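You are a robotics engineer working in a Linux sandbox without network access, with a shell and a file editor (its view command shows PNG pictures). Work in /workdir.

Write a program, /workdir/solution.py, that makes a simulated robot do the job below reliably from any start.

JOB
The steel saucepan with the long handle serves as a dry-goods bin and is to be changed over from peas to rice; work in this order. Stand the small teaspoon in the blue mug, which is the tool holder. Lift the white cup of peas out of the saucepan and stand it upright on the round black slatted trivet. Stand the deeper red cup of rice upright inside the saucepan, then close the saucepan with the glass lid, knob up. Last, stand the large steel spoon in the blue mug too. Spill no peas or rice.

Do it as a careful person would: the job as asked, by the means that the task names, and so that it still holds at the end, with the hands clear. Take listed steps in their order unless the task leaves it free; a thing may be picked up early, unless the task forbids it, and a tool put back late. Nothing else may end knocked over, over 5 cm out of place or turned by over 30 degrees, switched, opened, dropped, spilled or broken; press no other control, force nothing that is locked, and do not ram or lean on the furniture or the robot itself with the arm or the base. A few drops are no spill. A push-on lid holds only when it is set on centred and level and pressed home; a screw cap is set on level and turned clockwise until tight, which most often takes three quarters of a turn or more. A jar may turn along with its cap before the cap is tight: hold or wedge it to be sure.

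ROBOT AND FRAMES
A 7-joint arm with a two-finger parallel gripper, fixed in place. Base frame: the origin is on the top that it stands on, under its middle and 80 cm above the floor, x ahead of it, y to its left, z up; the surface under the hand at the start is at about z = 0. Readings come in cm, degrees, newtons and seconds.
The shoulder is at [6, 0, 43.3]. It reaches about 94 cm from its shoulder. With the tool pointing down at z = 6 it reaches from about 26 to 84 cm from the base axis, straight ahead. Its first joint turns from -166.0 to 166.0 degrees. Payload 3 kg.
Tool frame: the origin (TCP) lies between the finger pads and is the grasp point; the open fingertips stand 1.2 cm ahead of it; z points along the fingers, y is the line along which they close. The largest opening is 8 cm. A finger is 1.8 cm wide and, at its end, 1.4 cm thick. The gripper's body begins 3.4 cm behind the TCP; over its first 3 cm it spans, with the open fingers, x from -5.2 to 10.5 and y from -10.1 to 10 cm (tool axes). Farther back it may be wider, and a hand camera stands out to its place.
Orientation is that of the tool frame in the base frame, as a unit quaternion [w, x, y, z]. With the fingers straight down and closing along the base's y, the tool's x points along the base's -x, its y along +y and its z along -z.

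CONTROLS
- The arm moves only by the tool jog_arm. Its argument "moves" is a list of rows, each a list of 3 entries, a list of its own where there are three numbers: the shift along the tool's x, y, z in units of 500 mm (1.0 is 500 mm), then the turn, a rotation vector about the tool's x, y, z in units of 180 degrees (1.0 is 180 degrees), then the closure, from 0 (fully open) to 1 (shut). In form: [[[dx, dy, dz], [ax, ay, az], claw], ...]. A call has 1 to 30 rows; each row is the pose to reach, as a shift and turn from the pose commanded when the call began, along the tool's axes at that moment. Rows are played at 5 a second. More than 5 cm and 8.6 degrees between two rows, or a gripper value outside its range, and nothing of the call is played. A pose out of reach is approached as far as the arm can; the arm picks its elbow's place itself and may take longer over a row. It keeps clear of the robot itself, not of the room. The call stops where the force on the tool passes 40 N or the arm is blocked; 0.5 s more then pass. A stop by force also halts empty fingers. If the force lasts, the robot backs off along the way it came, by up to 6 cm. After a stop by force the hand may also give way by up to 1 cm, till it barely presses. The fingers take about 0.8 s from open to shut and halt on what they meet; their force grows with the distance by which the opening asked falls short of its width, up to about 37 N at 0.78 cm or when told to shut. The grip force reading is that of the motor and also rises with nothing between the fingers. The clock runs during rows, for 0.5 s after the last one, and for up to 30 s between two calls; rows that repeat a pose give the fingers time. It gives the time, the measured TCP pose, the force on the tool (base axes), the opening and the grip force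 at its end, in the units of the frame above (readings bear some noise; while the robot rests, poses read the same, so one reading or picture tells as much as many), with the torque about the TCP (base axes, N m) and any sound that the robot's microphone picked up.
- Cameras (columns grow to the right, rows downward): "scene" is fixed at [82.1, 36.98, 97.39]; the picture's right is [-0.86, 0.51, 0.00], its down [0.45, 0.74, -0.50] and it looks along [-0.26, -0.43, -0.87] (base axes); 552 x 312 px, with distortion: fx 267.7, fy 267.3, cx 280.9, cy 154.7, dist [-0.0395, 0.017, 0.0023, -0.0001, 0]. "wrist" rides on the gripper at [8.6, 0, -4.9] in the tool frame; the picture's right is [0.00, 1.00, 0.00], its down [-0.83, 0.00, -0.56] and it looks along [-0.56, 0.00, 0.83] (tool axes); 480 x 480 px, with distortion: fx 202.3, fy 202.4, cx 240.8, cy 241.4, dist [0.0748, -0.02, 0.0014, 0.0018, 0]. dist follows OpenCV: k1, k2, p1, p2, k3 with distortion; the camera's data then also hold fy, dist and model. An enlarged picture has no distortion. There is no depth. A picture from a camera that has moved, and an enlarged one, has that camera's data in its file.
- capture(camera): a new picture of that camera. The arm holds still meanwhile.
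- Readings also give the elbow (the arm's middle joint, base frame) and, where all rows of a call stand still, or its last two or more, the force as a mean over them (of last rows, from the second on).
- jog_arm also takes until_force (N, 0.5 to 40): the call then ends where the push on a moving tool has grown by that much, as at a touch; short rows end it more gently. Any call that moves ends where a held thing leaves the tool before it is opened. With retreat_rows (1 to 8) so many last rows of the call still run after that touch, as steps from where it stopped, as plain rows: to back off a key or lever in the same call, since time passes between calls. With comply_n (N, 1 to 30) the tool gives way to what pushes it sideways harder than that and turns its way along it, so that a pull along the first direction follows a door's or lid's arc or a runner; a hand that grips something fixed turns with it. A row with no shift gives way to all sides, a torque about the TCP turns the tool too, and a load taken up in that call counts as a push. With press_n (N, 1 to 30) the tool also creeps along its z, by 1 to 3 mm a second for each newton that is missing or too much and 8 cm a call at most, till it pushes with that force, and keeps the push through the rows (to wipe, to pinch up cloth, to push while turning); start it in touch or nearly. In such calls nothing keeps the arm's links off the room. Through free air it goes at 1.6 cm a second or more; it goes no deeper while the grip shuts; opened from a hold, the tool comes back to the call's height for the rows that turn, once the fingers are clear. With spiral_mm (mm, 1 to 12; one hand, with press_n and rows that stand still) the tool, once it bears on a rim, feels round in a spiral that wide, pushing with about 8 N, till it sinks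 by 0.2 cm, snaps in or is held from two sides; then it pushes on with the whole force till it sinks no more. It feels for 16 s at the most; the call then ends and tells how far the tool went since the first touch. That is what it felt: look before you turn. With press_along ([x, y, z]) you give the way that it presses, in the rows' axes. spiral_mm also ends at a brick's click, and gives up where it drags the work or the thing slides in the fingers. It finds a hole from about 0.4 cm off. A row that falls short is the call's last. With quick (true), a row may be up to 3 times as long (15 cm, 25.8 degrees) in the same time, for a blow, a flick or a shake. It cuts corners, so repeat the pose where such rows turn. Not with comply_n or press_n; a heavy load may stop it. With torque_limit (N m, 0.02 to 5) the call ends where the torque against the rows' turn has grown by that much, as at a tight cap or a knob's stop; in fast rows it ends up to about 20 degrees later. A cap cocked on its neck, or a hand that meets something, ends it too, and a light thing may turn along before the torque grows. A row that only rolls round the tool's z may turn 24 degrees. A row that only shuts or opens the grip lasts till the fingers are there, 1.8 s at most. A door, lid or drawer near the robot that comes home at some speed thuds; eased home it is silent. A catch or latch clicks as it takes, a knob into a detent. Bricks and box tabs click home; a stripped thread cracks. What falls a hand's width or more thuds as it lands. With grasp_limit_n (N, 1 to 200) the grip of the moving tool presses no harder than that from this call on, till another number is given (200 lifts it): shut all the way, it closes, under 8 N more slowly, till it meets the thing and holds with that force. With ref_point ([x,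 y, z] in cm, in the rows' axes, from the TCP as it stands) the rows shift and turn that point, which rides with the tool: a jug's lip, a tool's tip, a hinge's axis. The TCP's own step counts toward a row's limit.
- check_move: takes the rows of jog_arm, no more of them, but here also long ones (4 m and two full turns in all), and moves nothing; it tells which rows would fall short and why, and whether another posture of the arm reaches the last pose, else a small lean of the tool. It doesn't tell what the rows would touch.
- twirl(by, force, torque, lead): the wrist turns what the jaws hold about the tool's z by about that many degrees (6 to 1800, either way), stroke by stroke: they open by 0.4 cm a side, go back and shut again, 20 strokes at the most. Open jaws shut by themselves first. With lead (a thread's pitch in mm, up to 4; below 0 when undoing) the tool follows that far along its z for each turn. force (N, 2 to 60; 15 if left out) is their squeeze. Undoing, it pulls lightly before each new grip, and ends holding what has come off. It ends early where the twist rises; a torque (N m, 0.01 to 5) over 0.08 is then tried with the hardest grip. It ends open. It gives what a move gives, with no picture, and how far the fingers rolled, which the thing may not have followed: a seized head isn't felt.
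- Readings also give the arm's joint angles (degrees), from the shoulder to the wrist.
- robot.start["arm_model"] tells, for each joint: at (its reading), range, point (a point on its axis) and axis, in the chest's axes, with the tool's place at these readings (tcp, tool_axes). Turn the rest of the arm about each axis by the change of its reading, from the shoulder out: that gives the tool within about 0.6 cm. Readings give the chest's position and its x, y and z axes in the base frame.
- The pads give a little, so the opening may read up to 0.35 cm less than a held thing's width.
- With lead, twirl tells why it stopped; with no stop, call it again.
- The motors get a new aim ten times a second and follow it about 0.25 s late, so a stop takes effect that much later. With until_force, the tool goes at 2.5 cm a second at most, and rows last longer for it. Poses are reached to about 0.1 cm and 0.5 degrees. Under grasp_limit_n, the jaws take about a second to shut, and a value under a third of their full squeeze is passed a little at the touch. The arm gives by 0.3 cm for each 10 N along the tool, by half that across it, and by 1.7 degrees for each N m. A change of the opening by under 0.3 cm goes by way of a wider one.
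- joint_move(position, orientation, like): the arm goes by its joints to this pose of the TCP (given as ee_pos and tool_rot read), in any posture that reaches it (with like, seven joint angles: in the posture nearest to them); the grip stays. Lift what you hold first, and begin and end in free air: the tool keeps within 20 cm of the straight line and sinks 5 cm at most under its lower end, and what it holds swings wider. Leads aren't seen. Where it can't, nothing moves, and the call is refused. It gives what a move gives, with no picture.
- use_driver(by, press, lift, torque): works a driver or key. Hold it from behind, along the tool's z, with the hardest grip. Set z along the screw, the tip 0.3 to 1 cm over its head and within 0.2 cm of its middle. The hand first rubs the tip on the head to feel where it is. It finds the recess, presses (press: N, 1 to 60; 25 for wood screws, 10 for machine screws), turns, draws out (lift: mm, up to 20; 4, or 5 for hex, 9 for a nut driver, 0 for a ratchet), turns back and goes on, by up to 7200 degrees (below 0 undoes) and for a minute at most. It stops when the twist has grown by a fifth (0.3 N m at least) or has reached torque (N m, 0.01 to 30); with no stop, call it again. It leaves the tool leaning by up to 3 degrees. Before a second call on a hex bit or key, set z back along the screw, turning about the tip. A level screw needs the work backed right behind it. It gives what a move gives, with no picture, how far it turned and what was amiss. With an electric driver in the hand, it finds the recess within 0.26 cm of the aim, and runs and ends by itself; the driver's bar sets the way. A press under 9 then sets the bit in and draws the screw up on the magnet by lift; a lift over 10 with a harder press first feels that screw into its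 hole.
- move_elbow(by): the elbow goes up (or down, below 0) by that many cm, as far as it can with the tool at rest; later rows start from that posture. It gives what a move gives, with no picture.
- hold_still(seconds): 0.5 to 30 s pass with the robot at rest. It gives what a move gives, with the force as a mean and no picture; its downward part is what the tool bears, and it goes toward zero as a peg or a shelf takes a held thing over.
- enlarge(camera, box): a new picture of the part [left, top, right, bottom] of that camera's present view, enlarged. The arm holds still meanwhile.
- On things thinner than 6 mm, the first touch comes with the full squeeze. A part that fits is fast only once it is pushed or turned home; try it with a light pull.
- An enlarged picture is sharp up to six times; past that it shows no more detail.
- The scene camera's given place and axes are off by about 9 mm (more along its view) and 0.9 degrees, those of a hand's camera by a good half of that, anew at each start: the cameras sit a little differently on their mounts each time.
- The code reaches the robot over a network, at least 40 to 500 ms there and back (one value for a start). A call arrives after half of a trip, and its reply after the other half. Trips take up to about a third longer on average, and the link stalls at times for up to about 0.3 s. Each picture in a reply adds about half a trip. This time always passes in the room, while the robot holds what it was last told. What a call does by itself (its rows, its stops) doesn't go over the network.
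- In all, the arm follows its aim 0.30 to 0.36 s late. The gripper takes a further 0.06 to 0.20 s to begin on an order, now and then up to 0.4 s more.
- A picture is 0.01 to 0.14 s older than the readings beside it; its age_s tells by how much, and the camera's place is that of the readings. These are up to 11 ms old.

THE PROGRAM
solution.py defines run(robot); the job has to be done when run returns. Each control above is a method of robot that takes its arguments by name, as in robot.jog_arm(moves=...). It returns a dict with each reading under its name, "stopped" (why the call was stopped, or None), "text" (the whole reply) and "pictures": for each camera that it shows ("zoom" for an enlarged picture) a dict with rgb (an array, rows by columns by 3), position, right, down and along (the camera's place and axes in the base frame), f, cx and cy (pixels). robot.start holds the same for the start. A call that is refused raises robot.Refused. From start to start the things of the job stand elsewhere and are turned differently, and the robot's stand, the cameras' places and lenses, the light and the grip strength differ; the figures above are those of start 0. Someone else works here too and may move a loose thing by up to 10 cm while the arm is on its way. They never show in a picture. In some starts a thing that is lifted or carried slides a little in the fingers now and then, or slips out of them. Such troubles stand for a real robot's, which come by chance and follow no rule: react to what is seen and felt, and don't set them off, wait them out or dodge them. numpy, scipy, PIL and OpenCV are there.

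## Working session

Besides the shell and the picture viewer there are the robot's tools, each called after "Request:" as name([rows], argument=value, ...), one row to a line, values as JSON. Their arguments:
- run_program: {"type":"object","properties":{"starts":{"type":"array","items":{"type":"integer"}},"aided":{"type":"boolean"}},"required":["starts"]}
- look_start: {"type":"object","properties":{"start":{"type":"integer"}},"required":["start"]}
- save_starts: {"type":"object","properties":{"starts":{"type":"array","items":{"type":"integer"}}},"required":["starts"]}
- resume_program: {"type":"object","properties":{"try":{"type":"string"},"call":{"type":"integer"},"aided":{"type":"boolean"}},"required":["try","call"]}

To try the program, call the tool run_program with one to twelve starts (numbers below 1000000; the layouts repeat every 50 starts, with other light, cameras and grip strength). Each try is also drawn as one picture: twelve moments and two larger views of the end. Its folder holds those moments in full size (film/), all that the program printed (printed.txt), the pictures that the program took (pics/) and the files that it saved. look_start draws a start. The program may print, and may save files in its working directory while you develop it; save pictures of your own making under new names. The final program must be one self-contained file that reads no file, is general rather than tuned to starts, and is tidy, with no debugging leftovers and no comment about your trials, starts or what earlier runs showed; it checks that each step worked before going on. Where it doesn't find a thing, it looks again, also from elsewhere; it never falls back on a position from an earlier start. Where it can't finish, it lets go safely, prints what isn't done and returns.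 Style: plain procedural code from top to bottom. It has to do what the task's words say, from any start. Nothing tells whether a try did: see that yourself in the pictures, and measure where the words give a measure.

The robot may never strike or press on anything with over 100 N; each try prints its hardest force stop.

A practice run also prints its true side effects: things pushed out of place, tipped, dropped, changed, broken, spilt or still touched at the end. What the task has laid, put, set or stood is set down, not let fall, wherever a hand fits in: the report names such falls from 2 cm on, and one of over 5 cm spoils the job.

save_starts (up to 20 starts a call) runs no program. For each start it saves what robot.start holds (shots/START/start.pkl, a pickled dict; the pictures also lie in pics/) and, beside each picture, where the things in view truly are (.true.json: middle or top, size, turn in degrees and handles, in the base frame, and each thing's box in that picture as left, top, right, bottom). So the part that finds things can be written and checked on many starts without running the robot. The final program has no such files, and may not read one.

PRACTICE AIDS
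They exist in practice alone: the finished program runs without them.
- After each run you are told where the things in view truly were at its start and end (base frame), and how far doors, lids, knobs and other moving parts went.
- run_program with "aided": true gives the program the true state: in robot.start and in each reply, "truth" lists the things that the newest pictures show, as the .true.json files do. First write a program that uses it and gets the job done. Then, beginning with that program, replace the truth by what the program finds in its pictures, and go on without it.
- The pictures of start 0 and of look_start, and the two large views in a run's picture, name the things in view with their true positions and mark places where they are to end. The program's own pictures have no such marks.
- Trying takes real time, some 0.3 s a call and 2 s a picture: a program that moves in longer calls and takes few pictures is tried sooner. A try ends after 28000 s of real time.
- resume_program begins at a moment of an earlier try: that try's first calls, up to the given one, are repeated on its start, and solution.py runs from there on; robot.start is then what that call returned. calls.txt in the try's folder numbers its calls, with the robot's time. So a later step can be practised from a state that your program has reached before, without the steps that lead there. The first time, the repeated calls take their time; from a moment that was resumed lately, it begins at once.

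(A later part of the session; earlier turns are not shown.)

```bash
cd /workdir && cat dev/parts/3_arm.py dev/parts/4_find.py
```

```text
# ---------------------------------------------------------------- the arm and the room it needs

SHOULDER = np.array([6.0, 0.0, 43.3])
ARM_LENGTH, HAND_LENGTH, WRIST_OFFSET = 71.9, 20.7, 8.8
FINGERTIP = 1.2
FULL_GRIP = 200

# The hand as balls in the tool frame: x, y, z, radius.
HAND = np.array([(x, y, z, 0) for x in (-3.1, 3.1) for y in np.linspace(-10.1, 10.1, 9) for z in (-3.4, -9)]
                + [(x, y, z, 0) for x in (-5.2, 7, 10.5) for y in (-4, 0, 4) for z in (-3.4, -9)]
                + [(0, 0, z, 5.5) for z in (-13, -18, -24)])


def outward(place):
    return bearing(place[:3] - SHOULDER)


def distance(place):
    return span(place[:3] - SHOULDER)


def wrist_yaw(yaw, place):
    """The same yaw, counted from the middle of the range that the wrist has at that place."""
    return outward(place) + 45 + wrap(yaw - outward(place) - 45)


def wrist_place(tool):
    along = axes(tool)[:, 2]
    top = tool[:3] - HAND_LENGTH * along
    inward = np.cross(along, np.cross(SHOULDER - top, along))
    return top + WRIST_OFFSET * inward / np.linalg.norm(inward)


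def in_reach(*poses, spare=0.4):
    return all(np.linalg.norm(wrist_place(tool) - SHOULDER) < ARM_LENGTH - spare
               and abs(tool[3] - outward(tool) - 45) < 158 for tool in poses)


def obstacles(job, without=()):
    """The cylinders of all things that stand or lie about."""
    rows = [np.c_[placed(BULK[name][:, :3], spot), BULK[name][:, 3]]
            for name, spot in job.spots.items() if name not in without and name != job.held]
    if job.in_mug and "mug" not in without:
        rows.append([[*job.spots["mug"][:2], 20 * SPOON_SCALE[job.in_mug[-1]], 5.5]])
    return np.vstack(rows)


def gap(balls, cylinders):
    beside = np.maximum(span(balls[:, None] - cylinders) - cylinders[:, 3], 0)
    above = np.maximum(balls[:, None, 2] - cylinders[:, 2], 0)
    return np.min(np.hypot(beside, above) - balls[:, 3:])


def carried(balls, tool):
    return np.c_[tool[:3] + balls[:, :3] @ axes(tool).T, balls[:, 3]]


def clearance(job, poses, opening=0.0, touching=()):
    """How near hand, wrist and forearm come to anything at these poses. The fingers may meet what touching names."""
    everything, untouched = obstacles(job), obstacles(job, touching)
    fingers = np.array([(0, side * (opening / 2 + out), z, 1) for side in (-1, 1) for out, z in ((0.6, 0.2), (1.4, -2.4))])
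    least = np.inf
    for tool in poses:
        wrist = wrist_place(tool)
        forearm = [(*(wrist + part * (SHOULDER - wrist)), 6.5) for part in (0, 0.1, 0.2, 0.3)]
        body = np.vstack([carried(HAND, tool), forearm])
        least = min(least, gap(body, everything), np.min(body[:, 2] - body[:, 3]), gap(carried(fingers, tool), untouched))
    return least


def between(start, stops, step, turn):
    """Poses from start through the stops, no farther apart than step and turn."""
    path = []
    for stop in stops:
        change = stop - start
        count = max(np.linalg.norm(change[:3]) / step, (abs(change[3]) + np.hypot(*change[4:])) / turn, 0.5)
        path += list(np.linspace(start, stop, int(np.ceil(count - 1e-6)) + 1)[1:])
        start = stop
    return path


def as_rows(job, path):
    """Poses as rows of a call; the rotation vectors run on past half a turn without a jump."""
    frame, rows, last = axes(job.tool), [], np.zeros(3)
    for tool in path:
        turn = Rotation.from_matrix(frame.T @ axes(tool)).as_rotvec() / np.pi
        last = min(turn, turn * (1 - 2 / max(np.linalg.norm(turn), 1e-6)), key=lambda way: np.linalg.norm(way - last))
        rows.append([((tool[:3] - job.tool[:3]) @ frame / 50).tolist(), last.tolist(), 1 - job.opening / 8])
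    return rows


def note(job, reply, yaw_near):
    w, x, y, z = reply["tool_rot"]
    job.reply = reply
    job.tool = pose_with_axes(reply["ee_pos"], Rotation.from_quat([x, y, z, w]).as_matrix(), yaw_near)


def jog(job, *stops, step=3.8, turn=7.5, rest=1, **options):
    """Move through the poses; False if a force or the arm's reach ended the move."""
    path = list(stops) or [job.tool]
    while path:
        path = between(job.tool, path, step, turn)
        part, path = path[:20], path[20:]
        note(job, job.robot.jog_arm(moves=as_rows(job, part + part[-1:] * (0 if path else rest)), **options), part[-1][3])
        if job.held and not holds(job):
            lost, job.held = job.held, None
            raise Trouble(f"the {lost} slipped out of the fingers")
        if job.reply["stopped"] or "out of reach" in job.reply["text"]:
            return False
    return True


def go(job, *stops, **options):
    if not jog(job, *stops, **options):
        raise Trouble(f"the arm was held up ({job.reply['stopped'] or 'out of reach'})")


def touch(job, stop, force, step=0.15):
    """Feel towards a pose; True if something was met on the way."""
    return not jog(job, stop, step=step, until_force=force) and bool(job.reply["stopped"])


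def grip(job, force):
    job.opening = 0.0
    jog(job, rest=8 if force < 8 and job.reply["grip_width"] > 1.5 else 3, grasp_limit_n=force)


def holds(job):
    least, most = GRIP_WIDTHS[job.held]
    return least < job.reply["grip_width"] < most


def release(job, opening):
    job.held, job.load, job.opening = None, None, opening
    jog(job, rest=3, grasp_limit_n=FULL_GRIP)


def route(job, goal):
    """The lowest way up, across and down to a pose on which the hand and what it holds stay clear."""
    lowest = max(job.tool[2], goal[2])
    for height in np.arange(lowest, max(lowest, 40) + 1, 3):
        stops = [shifted(tool, (height - tool[2]) * UP) for tool in (job.tool, goal)]
        across = stops[:1] + between(stops[0], stops[1:], 3, 12)
        least = clearance(job, across, 8)
        if job.held:
            balls = np.vstack([carried(job.load, tool) for tool in across])
            least = min(least, gap(balls, obstacles(job)), np.min(balls[:, 2] - balls[:, 3]))
        if least > 2:
            break
    return stops + [goal]


def arm_can(job, stops):
    """Ask the robot whether its joints allow the way through these poses."""
    reply = job.robot.check_move(moves=as_rows(job, between(job.tool, stops, 25, 40)[:30]))
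    return "every row is in reach" in reply["text"]


def travel(job, goal):
    go(job, *route(job, goal))


def choose(job, plans):
    """Of (cost, poses), the poses of the cheapest that the arm can travel to and follow; None if there is none."""
    for _, poses in sorted(plans, key=lambda plan: plan[0])[:25]:
        if arm_can(job, route(job, poses[0]) + poses[1:]):
            return poses
    return None


def effort(job, tool):
    """A cost for a pose: leaning the hand, and turning it from where it is."""
    return np.hypot(*tool[4:]) / 20 + abs(tool[3] - job.tool[3]) / 300


# ---------------------------------------------------------------- finding things

SEEN = 0.42     # the agreement from which a thing counts as found

# Distance from the base, bearing, height, yaw and lean (camera up) of the poses that overlook the counter.
OVERLOOKS = [(58, 18, 42, -90, 12), (48, 15, 43, 0, 14), (50, -10, 43, 0, 14),
             (62, -8, 42, 90, 15), (52, 0, 42, 180, 25), (74, 8, 38, 180, 42)]


def look(job):
    """A view of the hand camera, without the parts that the fingers or a held cup hide."""
    view = read_view(job.robot.capture(camera="wrist")["pictures"]["wrist"], job.mount)
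    finger = np.array([(x, job.reply["grip_width"] / 2 + y, z, 0) for x in (-1.1, 1.1)
                       for y, z in ((-0.1, 1.3), (1.6, 1.3), (-0.1, -3), (3, -3))])
    for balls in [finger, finger * [1, -1, 1, 1]] + ([job.load] if job.held in CUP_WALLS else []):
        at = pixels(view, carried(balls, job.tool)[:, :3])
        cv2.fillConvexPoly(view.layers, cv2.convexHull(np.int32([at.real, at.imag]).T.copy()), 0)
    return view


def overlook(job, heading, stations):
    views = []
    for radius, side, height, yaw, lean in stations:
        yaw += heading + side
        jog(job, pose(radius * unit(heading + side) + height * UP, yaw, lean * unit(yaw + 180)))
        views.append(look(job))
    return views


def coloured_spot(views, name, around):
    grid = level_grid(around, 55, 4.5)
    share = colour_share(views, name, grid)
    return np.r_[grid[np.unravel_index(share.argmax(), share.shape)][:2], 0, 0]


def taken_by_others(job, name):
    """The places where other things would mislead the search for this one."""
    alike = {"lid": ["trivet"], "trivet": ["lid"], "pea cup": ["rice cup", "mug"], "rice cup": ["mug"]}
    others = ["lid", "trivet", "saucepan", *SPOON_SCALE] if name in SPOON_SCALE else alike.get(name, [])
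    return [(placed(cylinder[None, :3], job.spots[other])[0], cylinder[3] + 0.3)
            for other in others if other != name and other != job.held and other in job.spots
            for cylinder in BULK[other] if cylinder[3] > 1]


def counter_edge(views, spots):
    """The counter's front edge, which runs past the trivet and the lid: a point on it and the bearing across it."""
    middle = (spots["trivet"][:3] + spots["lid"][:3]) / 2
    across = bearing(spots["lid"] - spots["trivet"]) + 90
    if unit(across) @ (middle - spots["saucepan"][:3]) < 0:
        across += 180
    line = np.linspace([0, -35, 0], [0, 35, 0], 60)
    (offset, across), score = climb(
        views, lambda trials: [placed(line, np.c_[middle + trials[:, :1] * unit(trials[:, 1]), trials[:, 1]])],
        [14, across], (0.35, 0.6), 34)
    return np.r_[middle + offset * unit(across), across], score


def depth(job, places):
    """How far places lie in from the counter's front edge."""
    return (job.edge[:3] - places[..., :3]) @ unit(job.edge[3])


def read_survey(job, views, middle):
    """Find all things and the hand camera's true mount; returns the names of what stayed doubtful."""
    job.spots = spots = {name: coloured_spot(views, name, middle) for name in COLOUR_CHANNEL}
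    spots["saucepan"] = spots["pea cup"].copy()
    spots["pea cup"][2] = PAN_FLOOR
    job.mount = calibrate(views, spots, job.mount, 18)
    first = search(views, "trivet", middle, 60)[0]
    second = search(views, "trivet", middle, 60, [(first, 10)])[0]
    slats = [np.linalg.norm(edges_from_above(views, level_grid(spot, 5, TRIVET_TOP)).mean((0, 1))) for spot in (first, second)]
    spots["trivet"], spots["lid"] = (first, second) if slats[0] > slats[1] else (second, first)
    job.mount = calibrate(views, spots, job.mount, 7)
    scores = {name: max(refine([view], name, spot)[1] for view in views) for name, spot in spots.items()}
    job.edge, scores["counter's edge"] = counter_edge(views, spots)
    for name in SPOON_SCALE:
        spots[name], scores[name] = search(views, name, middle, 42, taken_by_others(job, name))
    return [name for name, score in scores.items() if score < 0.9 * SEEN]


def survey(job):
    scene = job.robot.start["pictures"]["scene"]
    watched = scene["position"] - scene["along"] * scene["position"][2] / scene["along"][2]
    go(job, shifted(job.tool, (43 - job.tool[2]) * UP))
    views = overlook(job, bearing(watched) - 10, OVERLOOKS[1:2])
    heading = bearing(coloured_spot(views + [read_view(scene, np.zeros(6))], "pea cup", watched)) + 10
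    for swing in (0, 14, -14):
        doubtful = read_survey(job, overlook(job, heading + swing, OVERLOOKS), 65 * unit(heading))
        if not doubtful:
            return
    raise Trouble("not found: " + ", ".join(doubtful))


def viewpoints(job, place, away):
    """Plans for poses that have a place in the middle of the picture, best from a side other than those in away."""
    plans = []
    for yaw, lean, far in product(range(-90, 181, 45), (-40, -20, 0, 20), (30, 40, 52)):
        yaw += outward(place)
        tool = pose(place, yaw, lean * unit(yaw))
        tool[:3] -= axes(tool) @ ([8.6, 0, -4.9] + far * np.array([-0.45, 0, 0.89]))
        if tool[2] > 20 and distance(tool) > 32 and depth(job, tool) < 42 and in_reach(tool, spare=2):
            near = sum(max(0, 25 - np.linalg.norm(tool[:3] - other[:3])) for other in away)
            plans.append((far / 10 + abs(lean + 25) / 25 + near / 4 + abs(tool[3] - job.tool[3]) / 300, [tool]))
    return plans


def sight(job, views, name, half, feet):
    """Search the views for a thing with its foot at one of those heights, and note where it is."""
    around = job.spots[name]
    fits = [search(views, name, np.r_[around[:2], foot, 0], half, taken_by_others(job, name)) for foot in feet]
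    spot, score = max(fits, key=lambda fit: fit[1])
    if score > SEEN:
        job.spots[name] = spot
    return score > SEEN


def locate(job, name):
    """Find a thing near where it was last seen; failing that, look from elsewhere and farther around."""
    if sight(job, [look(job)], name, 12, job.spots[name][2:3]):
        return
    feet = {"lid": (0, LID_SEAT), "pea cup": (0, TRIVET_TOP), "rice cup": (0, PAN_FLOOR)}.get(name, (0,))
    stood, views = [job.tool], []
    for half in (14, 25, 45, 45):
        poses = choose(job, viewpoints(job, job.spots[name][:3], stood))
        if poses:
            travel(job, poses[0])
            stood.append(job.tool)
            views.append(look(job))
            if sight(job, views[-1:], name, half, feet) or sight(job, views, name, half, feet):
                return
    raise Trouble(f"the {name} is not to be seen")


def line_up(job, name, planner, *details):
    """Go to the first pose of a plan, look at the thing from there and plan anew, until the plan holds."""
    poses = planner(job, *details)
    for _ in range(5):
        if poses is None:
            break
        travel(job, poses[0])
        locate(job, name)
        poses = planner(job, *details)
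        if poses and np.linalg.norm(poses[0][:3] - job.tool[:3]) < 2 and np.abs(poses[0][3:] - job.tool[3:]).max() < 8:
            return poses
    raise Trouble(f"the hand finds no way to the {name}")
```

```bash
cd /workdir && cat dev/parts/5_skills.py dev/parts/7_run.py dev/log.py dev/build.sh dev/v.sh
```

```text
# ---------------------------------------------------------------- cups and lid: take and set down

HOVER = 10 * UP


def lower(job, goal):
    """Go down into a narrow place, and stop at anything that is in the way."""
    if not jog(job, goal, step=1.5, until_force=5) and job.tool[2] > goal[2] + 0.5:
        raise Trouble("something is in the hand's way")


def front_bias(job, tool):
    """A cost for a hand that reaches in behind the things, where the stove and the kitchen's other things stand."""
    return depth(job, carried(HAND, tool)).max() / 10


def plan_cup_pinch(job, name):
    radius, height, slope = CUP_WALLS[name]
    plans = []
    for side, flip in product(job.edge[3] + np.arange(-60, 61, 15), (-90, 90)):
        place = job.spots[name][:3] + radius * unit(side) + height * UP
        tool = pose(place, wrist_yaw(side + flip, place), -slope * unit(side))
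        if in_reach(tool):
            room = clearance(job, [tool], 2.2, [name, "saucepan"] if name == "pea cup" else [name])
            towards_lid = -unit(tool[3]) @ unit(bearing(job.spots["lid"] - job.spots["trivet"]))
            if room > 0.2:
                plans.append((front_bias(job, tool) - min(room, 2) - towards_lid, [shifted(tool, HOVER), tool]))
    return choose(job, plans)


def plan_knob_grasp(job):
    place = job.spots["lid"][:3] + KNOB_HEIGHT * UP
    plans = []
    for yaw, lean in product(outward(place) + np.arange(-90, 181, 30), (0, 12, 22, 30, 36, 42)):
        tool = pose(place, yaw, -lean * unit(yaw))
        if in_reach(tool) and clearance(job, [tool], 7, ["lid"]) > 0.6:
            plans.append((effort(job, tool), [shifted(tool, HOVER), tool]))
    return choose(job, plans)


def take(job, name, poses, opening):
    """Close on a cup or on the lid at the last of the poses, and lift it a little."""
    job.opening = opening
    go(job, poses[0], rest=3, grasp_limit_n=FULL_GRIP)
    lower(job, poses[-1])
    grip(job, FULL_GRIP)
    top, radius = BULK[name][0, 2:]
    hull = placed(np.vstack([ring(radius, 0, 24), ring(radius, top, 24)]), job.spots[name])
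    job.held, job.grasp = name, (poses[-1], job.spots[name])
    job.load = np.c_[(hull - poses[-1][:3]) @ axes(poses[-1]), np.zeros(len(hull))]
    go(job, shifted(job.tool, 2 * UP), step=0.5)


def plan_set_down(job, support, height, above):
    """Poses that stand the held thing, as level as it was taken, at that height over the middle of the support."""
    grasp, spot = job.grasp
    plans = []
    for swing in range(-180, 180, 15):
        turn = turning(UP, swing)
        place = job.spots[support][:3] + height * UP + turn @ (grasp[:3] - spot[:3])
        tool = pose(place, wrist_yaw(grasp[3] + swing, place), turn[:2, :2] @ grasp[4:])
        room = clearance(job, [tool], job.reply["grip_width"] + 2, [support, "rice cup"]) if in_reach(tool) else 0
        if room > 0.2:
            cost = effort(job, tool) + front_bias(job, tool) / 3 - min(room, 2) + max(0, 30 - span(place)) / 5
            plans.append((cost, [shifted(tool, above * UP), tool]))
    return choose(job, plans)


def set_down(job, support, height, above, opening):
    name = job.held
    hover, goal = line_up(job, support, plan_set_down, support, height, above)
    go(job, hover)
    lower(job, shifted(goal, 1.5 * UP))
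    if not touch(job, shifted(goal, -1.2 * UP), 4):
        raise Trouble(f"the {support} is not under the {name}")
    job.spots[name] = np.r_[job.spots[support][:2], height, 0]
    release(job, opening)
    go(job, shifted(job.tool, 4 * UP), step=1)
    job.opening = 8.0
    go(job, shifted(job.tool, 8 * UP))


def stands_on(job, name, support, height, within):
    return span(job.spots[name] - job.spots[support]) < within and job.spots[name][2] == height


def move_cup(job, name, support, height, above):
    if job.held != name:
        take(job, name, line_up(job, name, plan_cup_pinch, name), 2.2)
    set_down(job, support, height, above, 2.0)
    locate(job, name)
    if not stands_on(job, name, support, height, 3.5):
        raise Trouble(f"the {name} does not stand in the middle of the {support}")


# ---------------------------------------------------------------- sliding things along the counter


def fingertip_pose(point, yaw, lean):
    """The pose, camera up by the lean, in which the lowest edge of the fingertips is at a point."""
    tool = pose(point, yaw, -lean * unit(yaw))
    return shifted(tool, -axes(tool) @ [-0.9 * np.sign(lean), 0, FINGERTIP])


def drag(job, poses, force):
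    """Press the shut fingertips onto a thing at the second pose, and slide it to the third."""
    hover, start, end = poses
    job.opening = 0.0
    go(job, hover, rest=3, grasp_limit_n=FULL_GRIP)
    lower(job, shifted(start, 1.5 * UP))
    if touch(job, shifted(start, -1.0 * UP), 2):
        press = dict(press_n=force, press_along=(-UP @ axes(job.tool)).tolist())
        jog(job, rest=5, **press)
        jog(job, shifted(end, (job.tool[2] - end[2]) * UP), step=0.6, turn=2.5, rest=2, **press)
    go(job, shifted(job.tool, 3 * UP), step=1)
    job.opening = 8.0
    go(job, shifted(job.tool, 8 * UP))


def plan_lid_drag(job):
    lid = job.spots["lid"]
    plans = []
    for aside, lean, goal in product((0, -15, 15, -30, 30), (30, 36, 42), (81, 83, 84.5)):
        pull = outward(lid) + 180 + aside
        shift = (distance(lid) - goal) / np.cos(np.radians(aside)) * unit(pull)
        start = fingertip_pose(lid[:3] + 8.45 * unit(pull) + 1.15 * UP, wrist_yaw(pull - aside / 2, lid), lean)
        slide = between(start, [shifted(start, shift)], 2, 8)
        rims = np.array([(*(lid[:3] + tool[:3] - start[:3]), 9) for tool in slide])
        if distance(lid) > goal and in_reach(start) and 7 < depth(job, rims[-1]) < 18.5:
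            room = clearance(job, [start] + slide, 0, ["lid"])
            crowded = max(0, 0.5 - gap(rims, obstacles(job, ["lid"])))
            if room > 0.3:
                cost = abs(aside) / 15 + lean / 12 + goal / 3 + 3 * crowded
                plans.append((cost, [shifted(start, HOVER), start, slide[-1]]))
    return choose(job, plans)


# ---------------------------------------------------------------- spoons

PINCH = 1.4     # how far from its end the handle is pinched
PINCH_AHEAD = 1.1    # how far ahead of the tool's origin it then lies


def pinch_plans(job, name, spot, sides, margin=0.0):
    """Plans to pinch the handle's end, with the bowl on the camera's side of the hand (1) or on the other (-1)."""
    place = placed(np.array([[PINCH - 9.5 * SPOON_SCALE[name], 0, FINGERTIP]]), spot)[0]
    plans = []
    for rank, side in enumerate(sides):
        tool = pose(place, wrist_yaw(spot[3] + 90 + 90 * side, place))
        swung = [pose(place, tool[3] + way * 8 * margin) for way in (-1, 1)]
        if in_reach(*swung, spare=0.4 + margin) and depth(job, place) > 1.5 + margin:
            room = clearance(job, [tool], 2.4, [name])
            if room > 0.5 + margin / 2:
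                plans.append((rank - min(room, 3) / 2, [shifted(tool, HOVER), tool]))
    return plans


def plan_pinch(job, name, sides):
    return choose(job, pinch_plans(job, name, job.spots[name], sides))


def spoon_room(job, name, spot):
    """How near a spoon lying at that spot comes to other things or to the edges of the free strip of the counter."""
    balls = np.c_[placed(BULK[name][:, :3] * [1, 1, 0], spot), BULK[name][:, 3]]
    inward = depth(job, balls)
    return min(gap(balls, obstacles(job, [name])), inward.min() - 1, 25 - inward.max())


def plan_spoon_drag(job, name, sides):
    """The shortest slide that brings a spoon to where its handle's end can be pinched."""
    spot, scale = job.spots[name], SPOON_SCALE[name]
    least = min(0.6, spoon_room(job, name, spot) - 0.2)
    slides = sorted(product(range(-26, 13, 2), range(-14, 15, 2), (0, -25, 25, -50, 50), PRESS_POINTS),
                    key=lambda slide: np.hypot(*slide[:2]) + abs(slide[2]) / 6 + 4 * PRESS_POINTS.index(slide[3]))
    for ahead, left, turn, (along, height) in slides:
        shift = ahead * unit(outward(spot)) + left * unit(outward(spot) + 90)
        point = placed(np.array([[along * scale, 0, height * scale]]), spot)[0]
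        stages = [np.r_[point * [1, 1, 0] + part * shift - along * scale * unit(spot[3] + part * turn), spot[3] + part * turn]
                  for part in np.linspace(1, 0.1, 10)]
        if (depth(job, point) < 2 or spoon_room(job, name, stages[0]) < 1 or not pinch_plans(job, name, stages[0], sides, 1.5)
                or any(spoon_room(job, name, stage) < least for stage in stages)):
            continue
        plans = []
        for yaw, lean in product(outward(point) + np.arange(-90, 196, 15), (0, 20, 32)):
            start, end = fingertip_pose(point, yaw, lean), fingertip_pose(point + shift, yaw + turn, lean)
            if in_reach(start, end):
                room = clearance(job, [start] + between(start, [end], 4, 15), 0, [name])
                if room > 0.5:
                    plans.append((effort(job, start) - min(room, 2), [shifted(start, HOVER), start, end]))
        poses = choose(job, plans)
        if poses:
            return poses
    return None


PRESS_POINTS = [(6.2, 0.7), (-6.5, 0.3)]    # along the spoon, and height: in the bowl or on the handle


def held_points(job, points, hinges):
    """Points of the held spoon in the tool frame; a hinge is its angle from level and the place of the pinch."""
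    hinges = np.asarray(hinges, float)[..., None, :]
    along, above = points[:, 0] + 9.5 * SPOON_SCALE[job.held] - hinges[..., 1], points[:, 2] - 0.1
    cos, sin = np.cos(np.radians(hinges[..., 0])), np.sin(np.radians(hinges[..., 0]))
    return np.stack(np.broadcast_arrays(job.side * (along * cos + above * sin), points[:, 1],
                                        PINCH_AHEAD + along * sin - above * cos), -1)


def set_hinge(job, hinge):
    job.hinge = hinge
    job.load = np.c_[held_points(job, BULK[job.held][:, :3] * [1, 1, 0.5], hinge), BULK[job.held][:, 3]]


def measure_hinge(job, view):
    """See how the spoon sits in the fingers."""
    edge, frame = OUTLINES[job.held][0][15:-15], axes(job.tool)
    hinge, score = climb([view], lambda hinges: [job.tool[:3] + held_points(job, edge, hinges) @ frame.T],
                         job.hinge, (1.5, 0.1 if job.side > 0 else 0), 14)
    if score > SEEN:
        set_hinge(job, hinge)
    return score > SEEN


def take_spoon(job, name, sides, angle):
    """Pinch the handle's end so lightly that the spoon swings in the fingers, raise it to that angle and hold it so."""
    for _ in range(4):
        if plan_pinch(job, name, sides):
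            break
        drag(job, line_up(job, name, plan_spoon_drag, name, sides), 4)
        locate(job, name)
    hover, low = line_up(job, name, plan_pinch, name, sides)
    job.opening = 2.4
    go(job, hover, rest=3, grasp_limit_n=FULL_GRIP)
    lower(job, shifted(low, 0.8 * UP))
    touch(job, shifted(low, -0.6 * UP), 2)
    grip(job, 1.5)
    job.held, job.side = name, 1 if abs(wrap(low[3] - job.spots[name][3])) > 90 else -1
    set_hinge(job, [angle, PINCH])
    rise = held_points(job, OUTLINES[name][0], job.hinge)[:, 2].max() - PINCH_AHEAD
    go(job, shifted(job.tool, rise * UP), step=0.8, rest=3)
    grip(job, FULL_GRIP)


def plan_into_mug(job, aside):
    """Poses that lower the held spoon into the mug, its tip aside of the middle (outwards) and its handle leaning back."""
    mug = job.spots["mug"]
    tip = held_points(job, SPOON_SIDE[-1:] * SPOON_SCALE[job.held], job.hinge)[0]
    slant = np.degrees(np.arctan2(abs(tip[0]), tip[2] - PINCH_AHEAD))
    plans = []
    for swing, tilt in product(range(-90, 91, 15), (4, 8, 12, 16)):
        heading = outward(mug) + swing
        tool = pose(mug, wrist_yaw(heading + 90 - 90 * job.side, mug), (slant + tilt) * unit(heading))
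        tool[:3] += aside * unit(heading) + MUG_FLOOR * UP - axes(tool) @ tip
        if in_reach(tool, shifted(tool, -1.5 * UP)) and clearance(job, [tool], 3, ["mug"]) > 0.5:
            above = 11 + 5 * len(job.in_mug)
            plans.append((abs(swing) / 30 + abs(tilt - 7) / 4, [shifted(tool, above * UP), tool]))
    return choose(job, plans)


def stand_spoon(job, name, aside):
    if job.held != name:
        take_spoon(job, name, (-1, 1), 66)
    line_up(job, "mug", plan_into_mug, aside)
    measure_hinge(job, look(job))
    poses = plan_into_mug(job, aside)
    if poses is None:
        raise Trouble("the hand finds no way to the mug")
    go(job, poses[0])
    touch(job, shifted(poses[1], -1.5 * UP), 2, 0.5)
    if job.tool[2] > poses[1][2] + 1.5:
        raise Trouble(f"the {name} does not go down into the mug")
    release(job, 3.0)
    job.in_mug.append(name)
    del job.spots[name]
    go(job, shifted(job.tool, -4 * axes(job.tool)[:, 2]), step=1)
    job.opening = 8.0
    go(job, shifted(job.tool, 6 * UP))
    locate(job, "mug")


# ---------------------------------------------------------------- the job


def close_saucepan(job):
    if job.held != "lid":
        fetch_lid(job)
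        take(job, "lid", line_up(job, "lid", plan_knob_grasp), 7.0)
    set_down(job, "saucepan", LID_SEAT, 5, 7.0)
    locate(job, "lid")
    if not stands_on(job, "lid", "saucepan", LID_SEAT, 0.7):
        raise Trouble("the lid does not sit squarely on the saucepan")


def fetch_lid(job):
    for _ in range(4):
        if plan_knob_grasp(job):
            return
        drag(job, line_up(job, "lid", plan_lid_drag), 10)
        locate(job, "lid")


def back_off(job):
    jog(job, shifted(job.tool, 6 * UP), step=1.5)
    if not job.held:
        job.opening = 8.0
        jog(job, shifted(job.tool, 6 * UP), grasp_limit_n=FULL_GRIP)


def carry_out(job, step, *details):
    for tries_left in (3, 2, 1, 0):
        try:
            return step(job, *details)
        except Trouble as trouble:
            if not tries_left:
                raise
            print(f"Trying again: {trouble}.")
            back_off(job)


def run(robot):
    job = SimpleNamespace(robot=robot, mount=np.zeros(6), spots={}, in_mug=[], held=None, load=None, opening=8.0)
    joints = robot.start["joint angles"]
    note(job, robot.start, joints[0] + joints[2] - joints[6])
    steps = [("looking over the counter", survey),
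             ("teaspoon into the mug", stand_spoon, "teaspoon", -1.2),
             ("pea cup onto the trivet", move_cup, "pea cup", "trivet", TRIVET_TOP, 5),
             ("rice cup into the saucepan", move_cup, "rice cup", "saucepan", PAN_FLOOR, 11),
             ("lid onto the saucepan", close_saucepan),
             ("large spoon into the mug", stand_spoon, "large spoon", 1.0)]
    try:
        while steps:
            carry_out(job, *steps[0][1:])
            steps.pop(0)
    except (Trouble, robot.Refused) as trouble:
        print(f"Stopped: {trouble}. Not done: {', '.join(step[0] for step in steps)}.")


# ======== development wrapper (not part of the final program)
import sys as _sys, time as _time, json as _json
_LOG = open("log.txt", "w"); _T = {}; _N = [0]
def L(*a):
    print(*a, file=_LOG, flush=True)
def _r(v, n=1): return np.round(np.asarray(v, float), n).tolist()
class _Spy:
    def __init__(s, robot): s._r = robot; s.start = robot.start; s.Refused = robot.Refused
    def __getattr__(s, name):
        f = getattr(s._r, name)
        def call(**k):
            r = f(**k); _N[0] += 1
            fr = _sys._getframe(1); chain = []
            while fr and len(chain) < 5: chain.append(fr.f_code.co_name); fr = fr.f_back
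            chain = [c for c in chain if c not in ('jog', 'go', 'carry_out', '_run', 'run', 'w')]
            if name == 'check_move':
                if "every row is in reach" not in r['text']: L(_N[0], 'check', chain[2:3], r['text'][:170].replace('\n', ' '))
                return r
            ch = []
            for t in r.get('truth', []):
                if t['name'] in ('teaspoon', 'spoon', 'mug', 'cup of peas', 'cup of rice', 'saucepan', 'saucepan lid', 'trivet'):
                    v = (t['centre'], t['yaw'], t['tilt'])
                    o = _T.get(t['name'])
                    if o is None or np.abs(np.subtract(o[0], v[0])).max() > .15 or abs(o[2] - v[2]) > 1: ch.append(f"{t['name']}{v}".replace(' ', '')); _T[t['name']] = v
            if name == 'jog_arm':
                L(_N[0], '<'.join(chain[:2]), {a: b for a, b in k.items() if a not in ('moves', 'press_along')} or '', _r(r['ee_pos'], 2), 'F', _r(r['contact_force']), 'w', r['grip_width'], r['stopped'] or '', 'OOR' if 'out of reach' in r['text'] else '', [l for l in r['text'].split('\n') if 'sound' in l or 'heard' in l] or '', *ch)
            else: L(_N[0], name, *ch)
            return r
        return call
def _wrap(name, show):
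    f = globals()[name]
    def w(*a, **k):
        t = _time.time(); r = f(*a, **k); L('   *', name, show(a, r), '%.1fs' % (_time.time() - t)); return r
    globals()[name] = w
_wrap('search', lambda a, r: (a[1], _r(r[0], 2), round(float(r[1]), 2)))
_wrap('read_survey', lambda a, r: (r, _r(a[0].mount, 2), _r(a[0].edge)))
_wrap('measure_hinge', lambda a, r: (bool(r), _r(a[0].hinge, 2)))
for _n in [n for n in list(globals()) if n.startswith('plan_')]:
    _wrap(_n, lambda a, r: r and [_r(p) for p in r[1:]] if isinstance(r, list) else r)
_run = run
def run(robot):
    _run(_Spy(robot))
#!/bin/bash
cd /workdir; cat dev/parts/*.py "$@" > solution.py; python3 -m py_compile solution.py && wc -l solution.py
#!/bin/bash
# view a log: v.sh RUN [from-regex] [lines]
f=$(ls -d /workdir/runs/$1*|head -1)/log.txt
sed -e 's/stopped in row \([0-9]*\): the force on the tool changed by as much as was asked; the commanded pose now lies on the row.s line, as far along as the tool got/TOUCH r\1/' -e "s/'grasp_limit_n': /g/; s/'until_force': /u/; s/'press_n': /p/; s/, /,/g; s/  */ /g" $f | grep -v '^[0-9]* capture$' | sed -n "/${2:-read_survey}/,\$p" | head -${3:-70} | cut -c1-${4:-200}
```

```bash
cd /workdir && dev/v.sh 029 read_survey 75 220; ls runs | tail -5
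```

```text
 * read_survey ([],[-0.3,-0.37,0.05,-0.21,0.45,0.14],[59.7,13.7,0.0,90.2]) 18.7s
 * plan_pinch [[76.5,9.8,1.2,-94.4,0.0,0.0]] 7.0s
 * plan_pinch [[76.5,9.8,1.2,-94.4,0.0,0.0]] 1.2s
18 travel<line_up [75.0,3.45,38.06] F [0.3,0.0,0.5] w 8.01 
19 travel<line_up [76.29,8.75,38.04] F [0.2,0.0,0.9] w 8.01 
20 travel<line_up [76.65,10.03,11.18] F [-0.2,0.0,0.7] w 8.01 
 * search ('teaspoon',[75.99,3.97,0.0,265.5],0.74) 1.5s
 * plan_pinch [[76.4,9.6,1.2,-94.5,0.0,0.0]] 0.8s
23 take_spoon<stand_spoon {g200} [76.38,9.44,11.18] F [-0.5,0.2,-0.1] w 2.45 
24 lower<take_spoon {u5} [76.29,9.58,1.95] F [2.0,0.4,0.5] w 2.45 
25 touch<take_spoon {u2} [76.37,9.62,1.24] F [-0.6,-0.1,1.1] w 2.45 TOUCH r8 
26 grip<take_spoon {g1.5} [76.38,9.6,1.23] F [-0.4,-0.7,0.1] w 0.9 
27 take_spoon<stand_spoon [76.53,9.53,12.56] F [0.5,-0.9,-0.1] w 0.9 teaspoon([76.3,7.1,6.2],-94.0,64)
28 grip<take_spoon {g200} [76.53,9.54,12.56] F [0.9,0.2,-0.2] w 0.84 
 * plan_into_mug [[71.5,-19.9,14.1,163.1,34.5,-10.5]] 1.6s
30 travel<line_up [74.35,-2.35,24.99] F [-0.7,0.1,0.0] w 0.8 teaspoon([77.7,-2.5,19.1],-1.0,56)
31 travel<line_up [72.56,-14.13,25.16] F [-0.8,-1.4,0.2] w 0.01 stopped in row 18: the held thing left the tool; the commanded pose is now the measured one teaspoon([69.8,-8.1,1.3],-70.0,16)
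32 back_off [72.47,-14.2,31.07] F [0.6,-0.9,-0.6] w 0.01 teaspoon([69.7,-8.0,0.7],-71.0,5)
33 back_off {g200} [72.51,-13.97,37.11] F [0.0,0.3,0.5] w 7.99 
 * plan_pinch [[76.4,9.6,1.2,-94.5,0.0,0.0]] 0.3s
 * plan_pinch [[76.4,9.6,1.2,-94.5,0.0,0.0]] 0.4s
36 travel<line_up [74.96,-0.1,37.21] F [0.2,0.2,0.4] w 7.99 
37 travel<line_up [76.4,9.71,11.06] F [0.5,-0.1,-0.1] w 7.99 
 * search ('teaspoon',[69.66,-8.23,0.0,288.88],0.66) 1.4s
 * plan_pinch [[67.8,-2.9,1.2,-71.1,0.0,0.0]] 0.9s
40 travel<line_up [68.03,-2.96,11.47] F [-0.2,-0.4,0.7] w 7.99 
 * search ('teaspoon',[69.74,-8.23,0.0,288.56],0.74) 1.4s
 * plan_pinch [[67.9,-2.9,1.2,-71.4,0.0,0.0]] 1.0s
43 take_spoon<stand_spoon {g200} [67.95,-2.95,11.24] F [0.3,0.2,-0.7] w 2.38 
44 lower<take_spoon {u5} [67.98,-2.87,1.88] F [-0.4,0.1,-0.1] w 2.38 
45 touch<take_spoon {u2} [67.9,-2.86,1.24] F [0.5,-0.2,0.2] w 2.37 TOUCH r7 
46 grip<take_spoon {g1.5} [67.81,-2.87,1.26] F [0.8,0.4,0.6] w 0.85 teaspoon([69.6,-8.1,0.7],-71.0,2)
47 take_spoon<stand_spoon [67.86,-2.96,12.42] F [-0.4,-0.2,-0.1] w 0.85 teaspoon([69.6,-8.2,11.9],-71.0,2)
48 grip<take_spoon {g200} [67.85,-2.96,12.42] F [0.2,0.2,-0.1] w 0.85 
 * plan_into_mug [[71.5,-19.9,14.1,163.1,34.5,-10.5]] 0.6s
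50 travel<line_up [69.48,-10.28,25.1] F [-0.2,-0.4,-0.8] w 0.85 teaspoon([74.3,-7.5,25.6],31.0,14)
51 travel<line_up [71.34,-18.99,25.09] F [0.2,0.7,-1.0] w 0.85 teaspoon([67.7,-16.6,21.6],147.0,34)
52 travel<line_up [71.54,-19.85,25.14] F [-0.6,-0.7,-0.6] w 0.85 teaspoon([67.6,-18.7,21.5],164.0,36)
 * search ('mug',[74.94,-20.99,0.0,0.0],0.85) 0.0s
 * plan_into_mug [[71.5,-19.9,14.1,163.1,34.5,-10.5]] 0.6s
 * measure_hinge (False,[66.0,1.4]) 0.0s
 * plan_into_mug [[71.5,-19.9,14.1,163.1,34.5,-10.5]] 0.7s
57 stand_spoon [71.51,-19.97,25.15] F [0.5,-0.1,-0.2] w 0.85 
58 touch<stand_spoon {u2} [71.47,-20.09,15.53] F [-0.2,0.8,-0.2] w 0.85 teaspoon([67.5,-18.9,11.8],163.0,37)
59 touch<stand_spoon {u2} [71.42,-19.91,12.62] F [-1.1,0.0,-0.2] w 0.84 teaspoon([67.1,-18.6,9.7],163.0,27) cupofpeas([56.7,-19.0,4.3],-178.0,0)
60 release<stand_spoon {g200} [71.43,-19.9,12.64] F [0.3,-0.4,0.6] w 3.03 teaspoon([61.9,-21.5,5.8],98.0,58)
61 stand_spoon [69.27,-19.24,15.81] F [-0.3,-0.3,-0.1] w 3.03 
62 stand_spoon [69.34,-18.99,21.83] F [0.2,0.3,-0.3] w 7.95 
 * search ('mug',[74.94,-20.99,0.0,0.0],0.84) 0.0s
 * plan_cup_pinch [[57.0,-14.4,7.4,180.2,0.0,-8.0]] 0.4s
65 travel<line_up [56.84,-14.68,17.55] F [0.1,-0.1,-0.7] w 7.95 
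 * search ('pea cup',[56.56,-19.02,0.5,0.0],0.73) 0.0s
 * plan_cup_pinch [[56.5,-14.5,7.4,180.2,0.0,-8.0]] 0.7s
68 take<move_cup {g200} [56.55,-14.49,17.35] F [0.7,0.1,0.0] w 2.2 
69 lower<take {u5} [56.74,-14.52,7.62] F [0.4,-1.0,0.8] w 2.19 TOUCH r8 
70 grip<take {g200} [56.74,-14.51,7.64] F [0.1,-0.2,-0.6] w 0.31 
71 take<move_cup [56.69,-14.49,9.66] F [-0.7,0.2,-0.3] w 0.31 cupofpeas([56.6,-18.9,6.2],-178.0,1)
 * plan_set_down [[29.8,4.8,8.7,165.2,-2.0,-7.7]] 0.6s
73 travel<line_up [30.16,4.28,19.5] F [0.7,-0.2,-0.5] w 0.31 OOR cupofpeas([28.9,0.0,16.1],166.0,1)
74 back_off [30.11,4.6,25.51] F [-0.2,0.5,-1.2] w 0.32 cupofpeas([28.9,0.3,22.1],166.0,0)
75 check ['plan_set_down'] would fall short: row 3 (row 3: joint 2,4 at its end (1 is at the shoulder); short by 10.7 cm and 0.0 degrees; another posture of the arm reaches the last pose)
 * plan_set_down [[30.9,4.3,8.7,150.2,-4.0,-6.9]] 2.0s
77 travel<line_up [30.96,4.3,13.65] F [-0.3,-0.5,-1.2] w 0.32 cupofpeas([28.6,0.5,10.2],151.0,0)
 * search ('trivet',[28.45,0.37,0.0,0.0],0.45) 0.0s
 * plan_set_down [[30.7,4.3,8.7,150.2,-4.0,-6.9]] 0.6s
80 set_down<move_cup [30.77,4.21,13.69] F [0.1,-0.5,-1.0] w 0.32 cupofpeas([28.4,0.4,10.3],151.0,0)
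81 lower<set_down {u5} [30.6,4.3,10.28] F [0.7,0.0,-2.2] w 0.32 cupofpeas([28.3,0.5,6.8],151.0,1)
82 touch<set_down {u4} [30.73,4.33,8.98] F [0.1,-0.1,-0.7] w 0.32 TOUCH r12 cupofpeas([28.4,0.5,5.6],151.0,0)
83 release<set_down {g200} [30.65,4.33,8.98] F [-0.3,0.4,0.4] w 2.0 
84 set_down<move_cup [30.62,4.3,12.95] F [0.5,-0.5,0.5] w 2.0 
85 set_down<move_cup [30.55,4.22,21.01] F [0.8,0.1,0.1] w 7.98 
 * search ('pea cup',[28.27,0.55,1.8,0.0],0.8) 0.0s
 * plan_cup_pinch [[37.7,-27.5,7.5,-134.8,4.6,-4.6]] 0.5s
88 travel<line_up [34.01,-10.82,21.05] F [-0.7,0.2,-0.1] w 7.98 
89 travel<line_up [37.45,-26.63,20.95] F [0.3,0.0,-0.3] w 7.98 
027_start37
027_start5
027_start6
028_start1
029_start1
```

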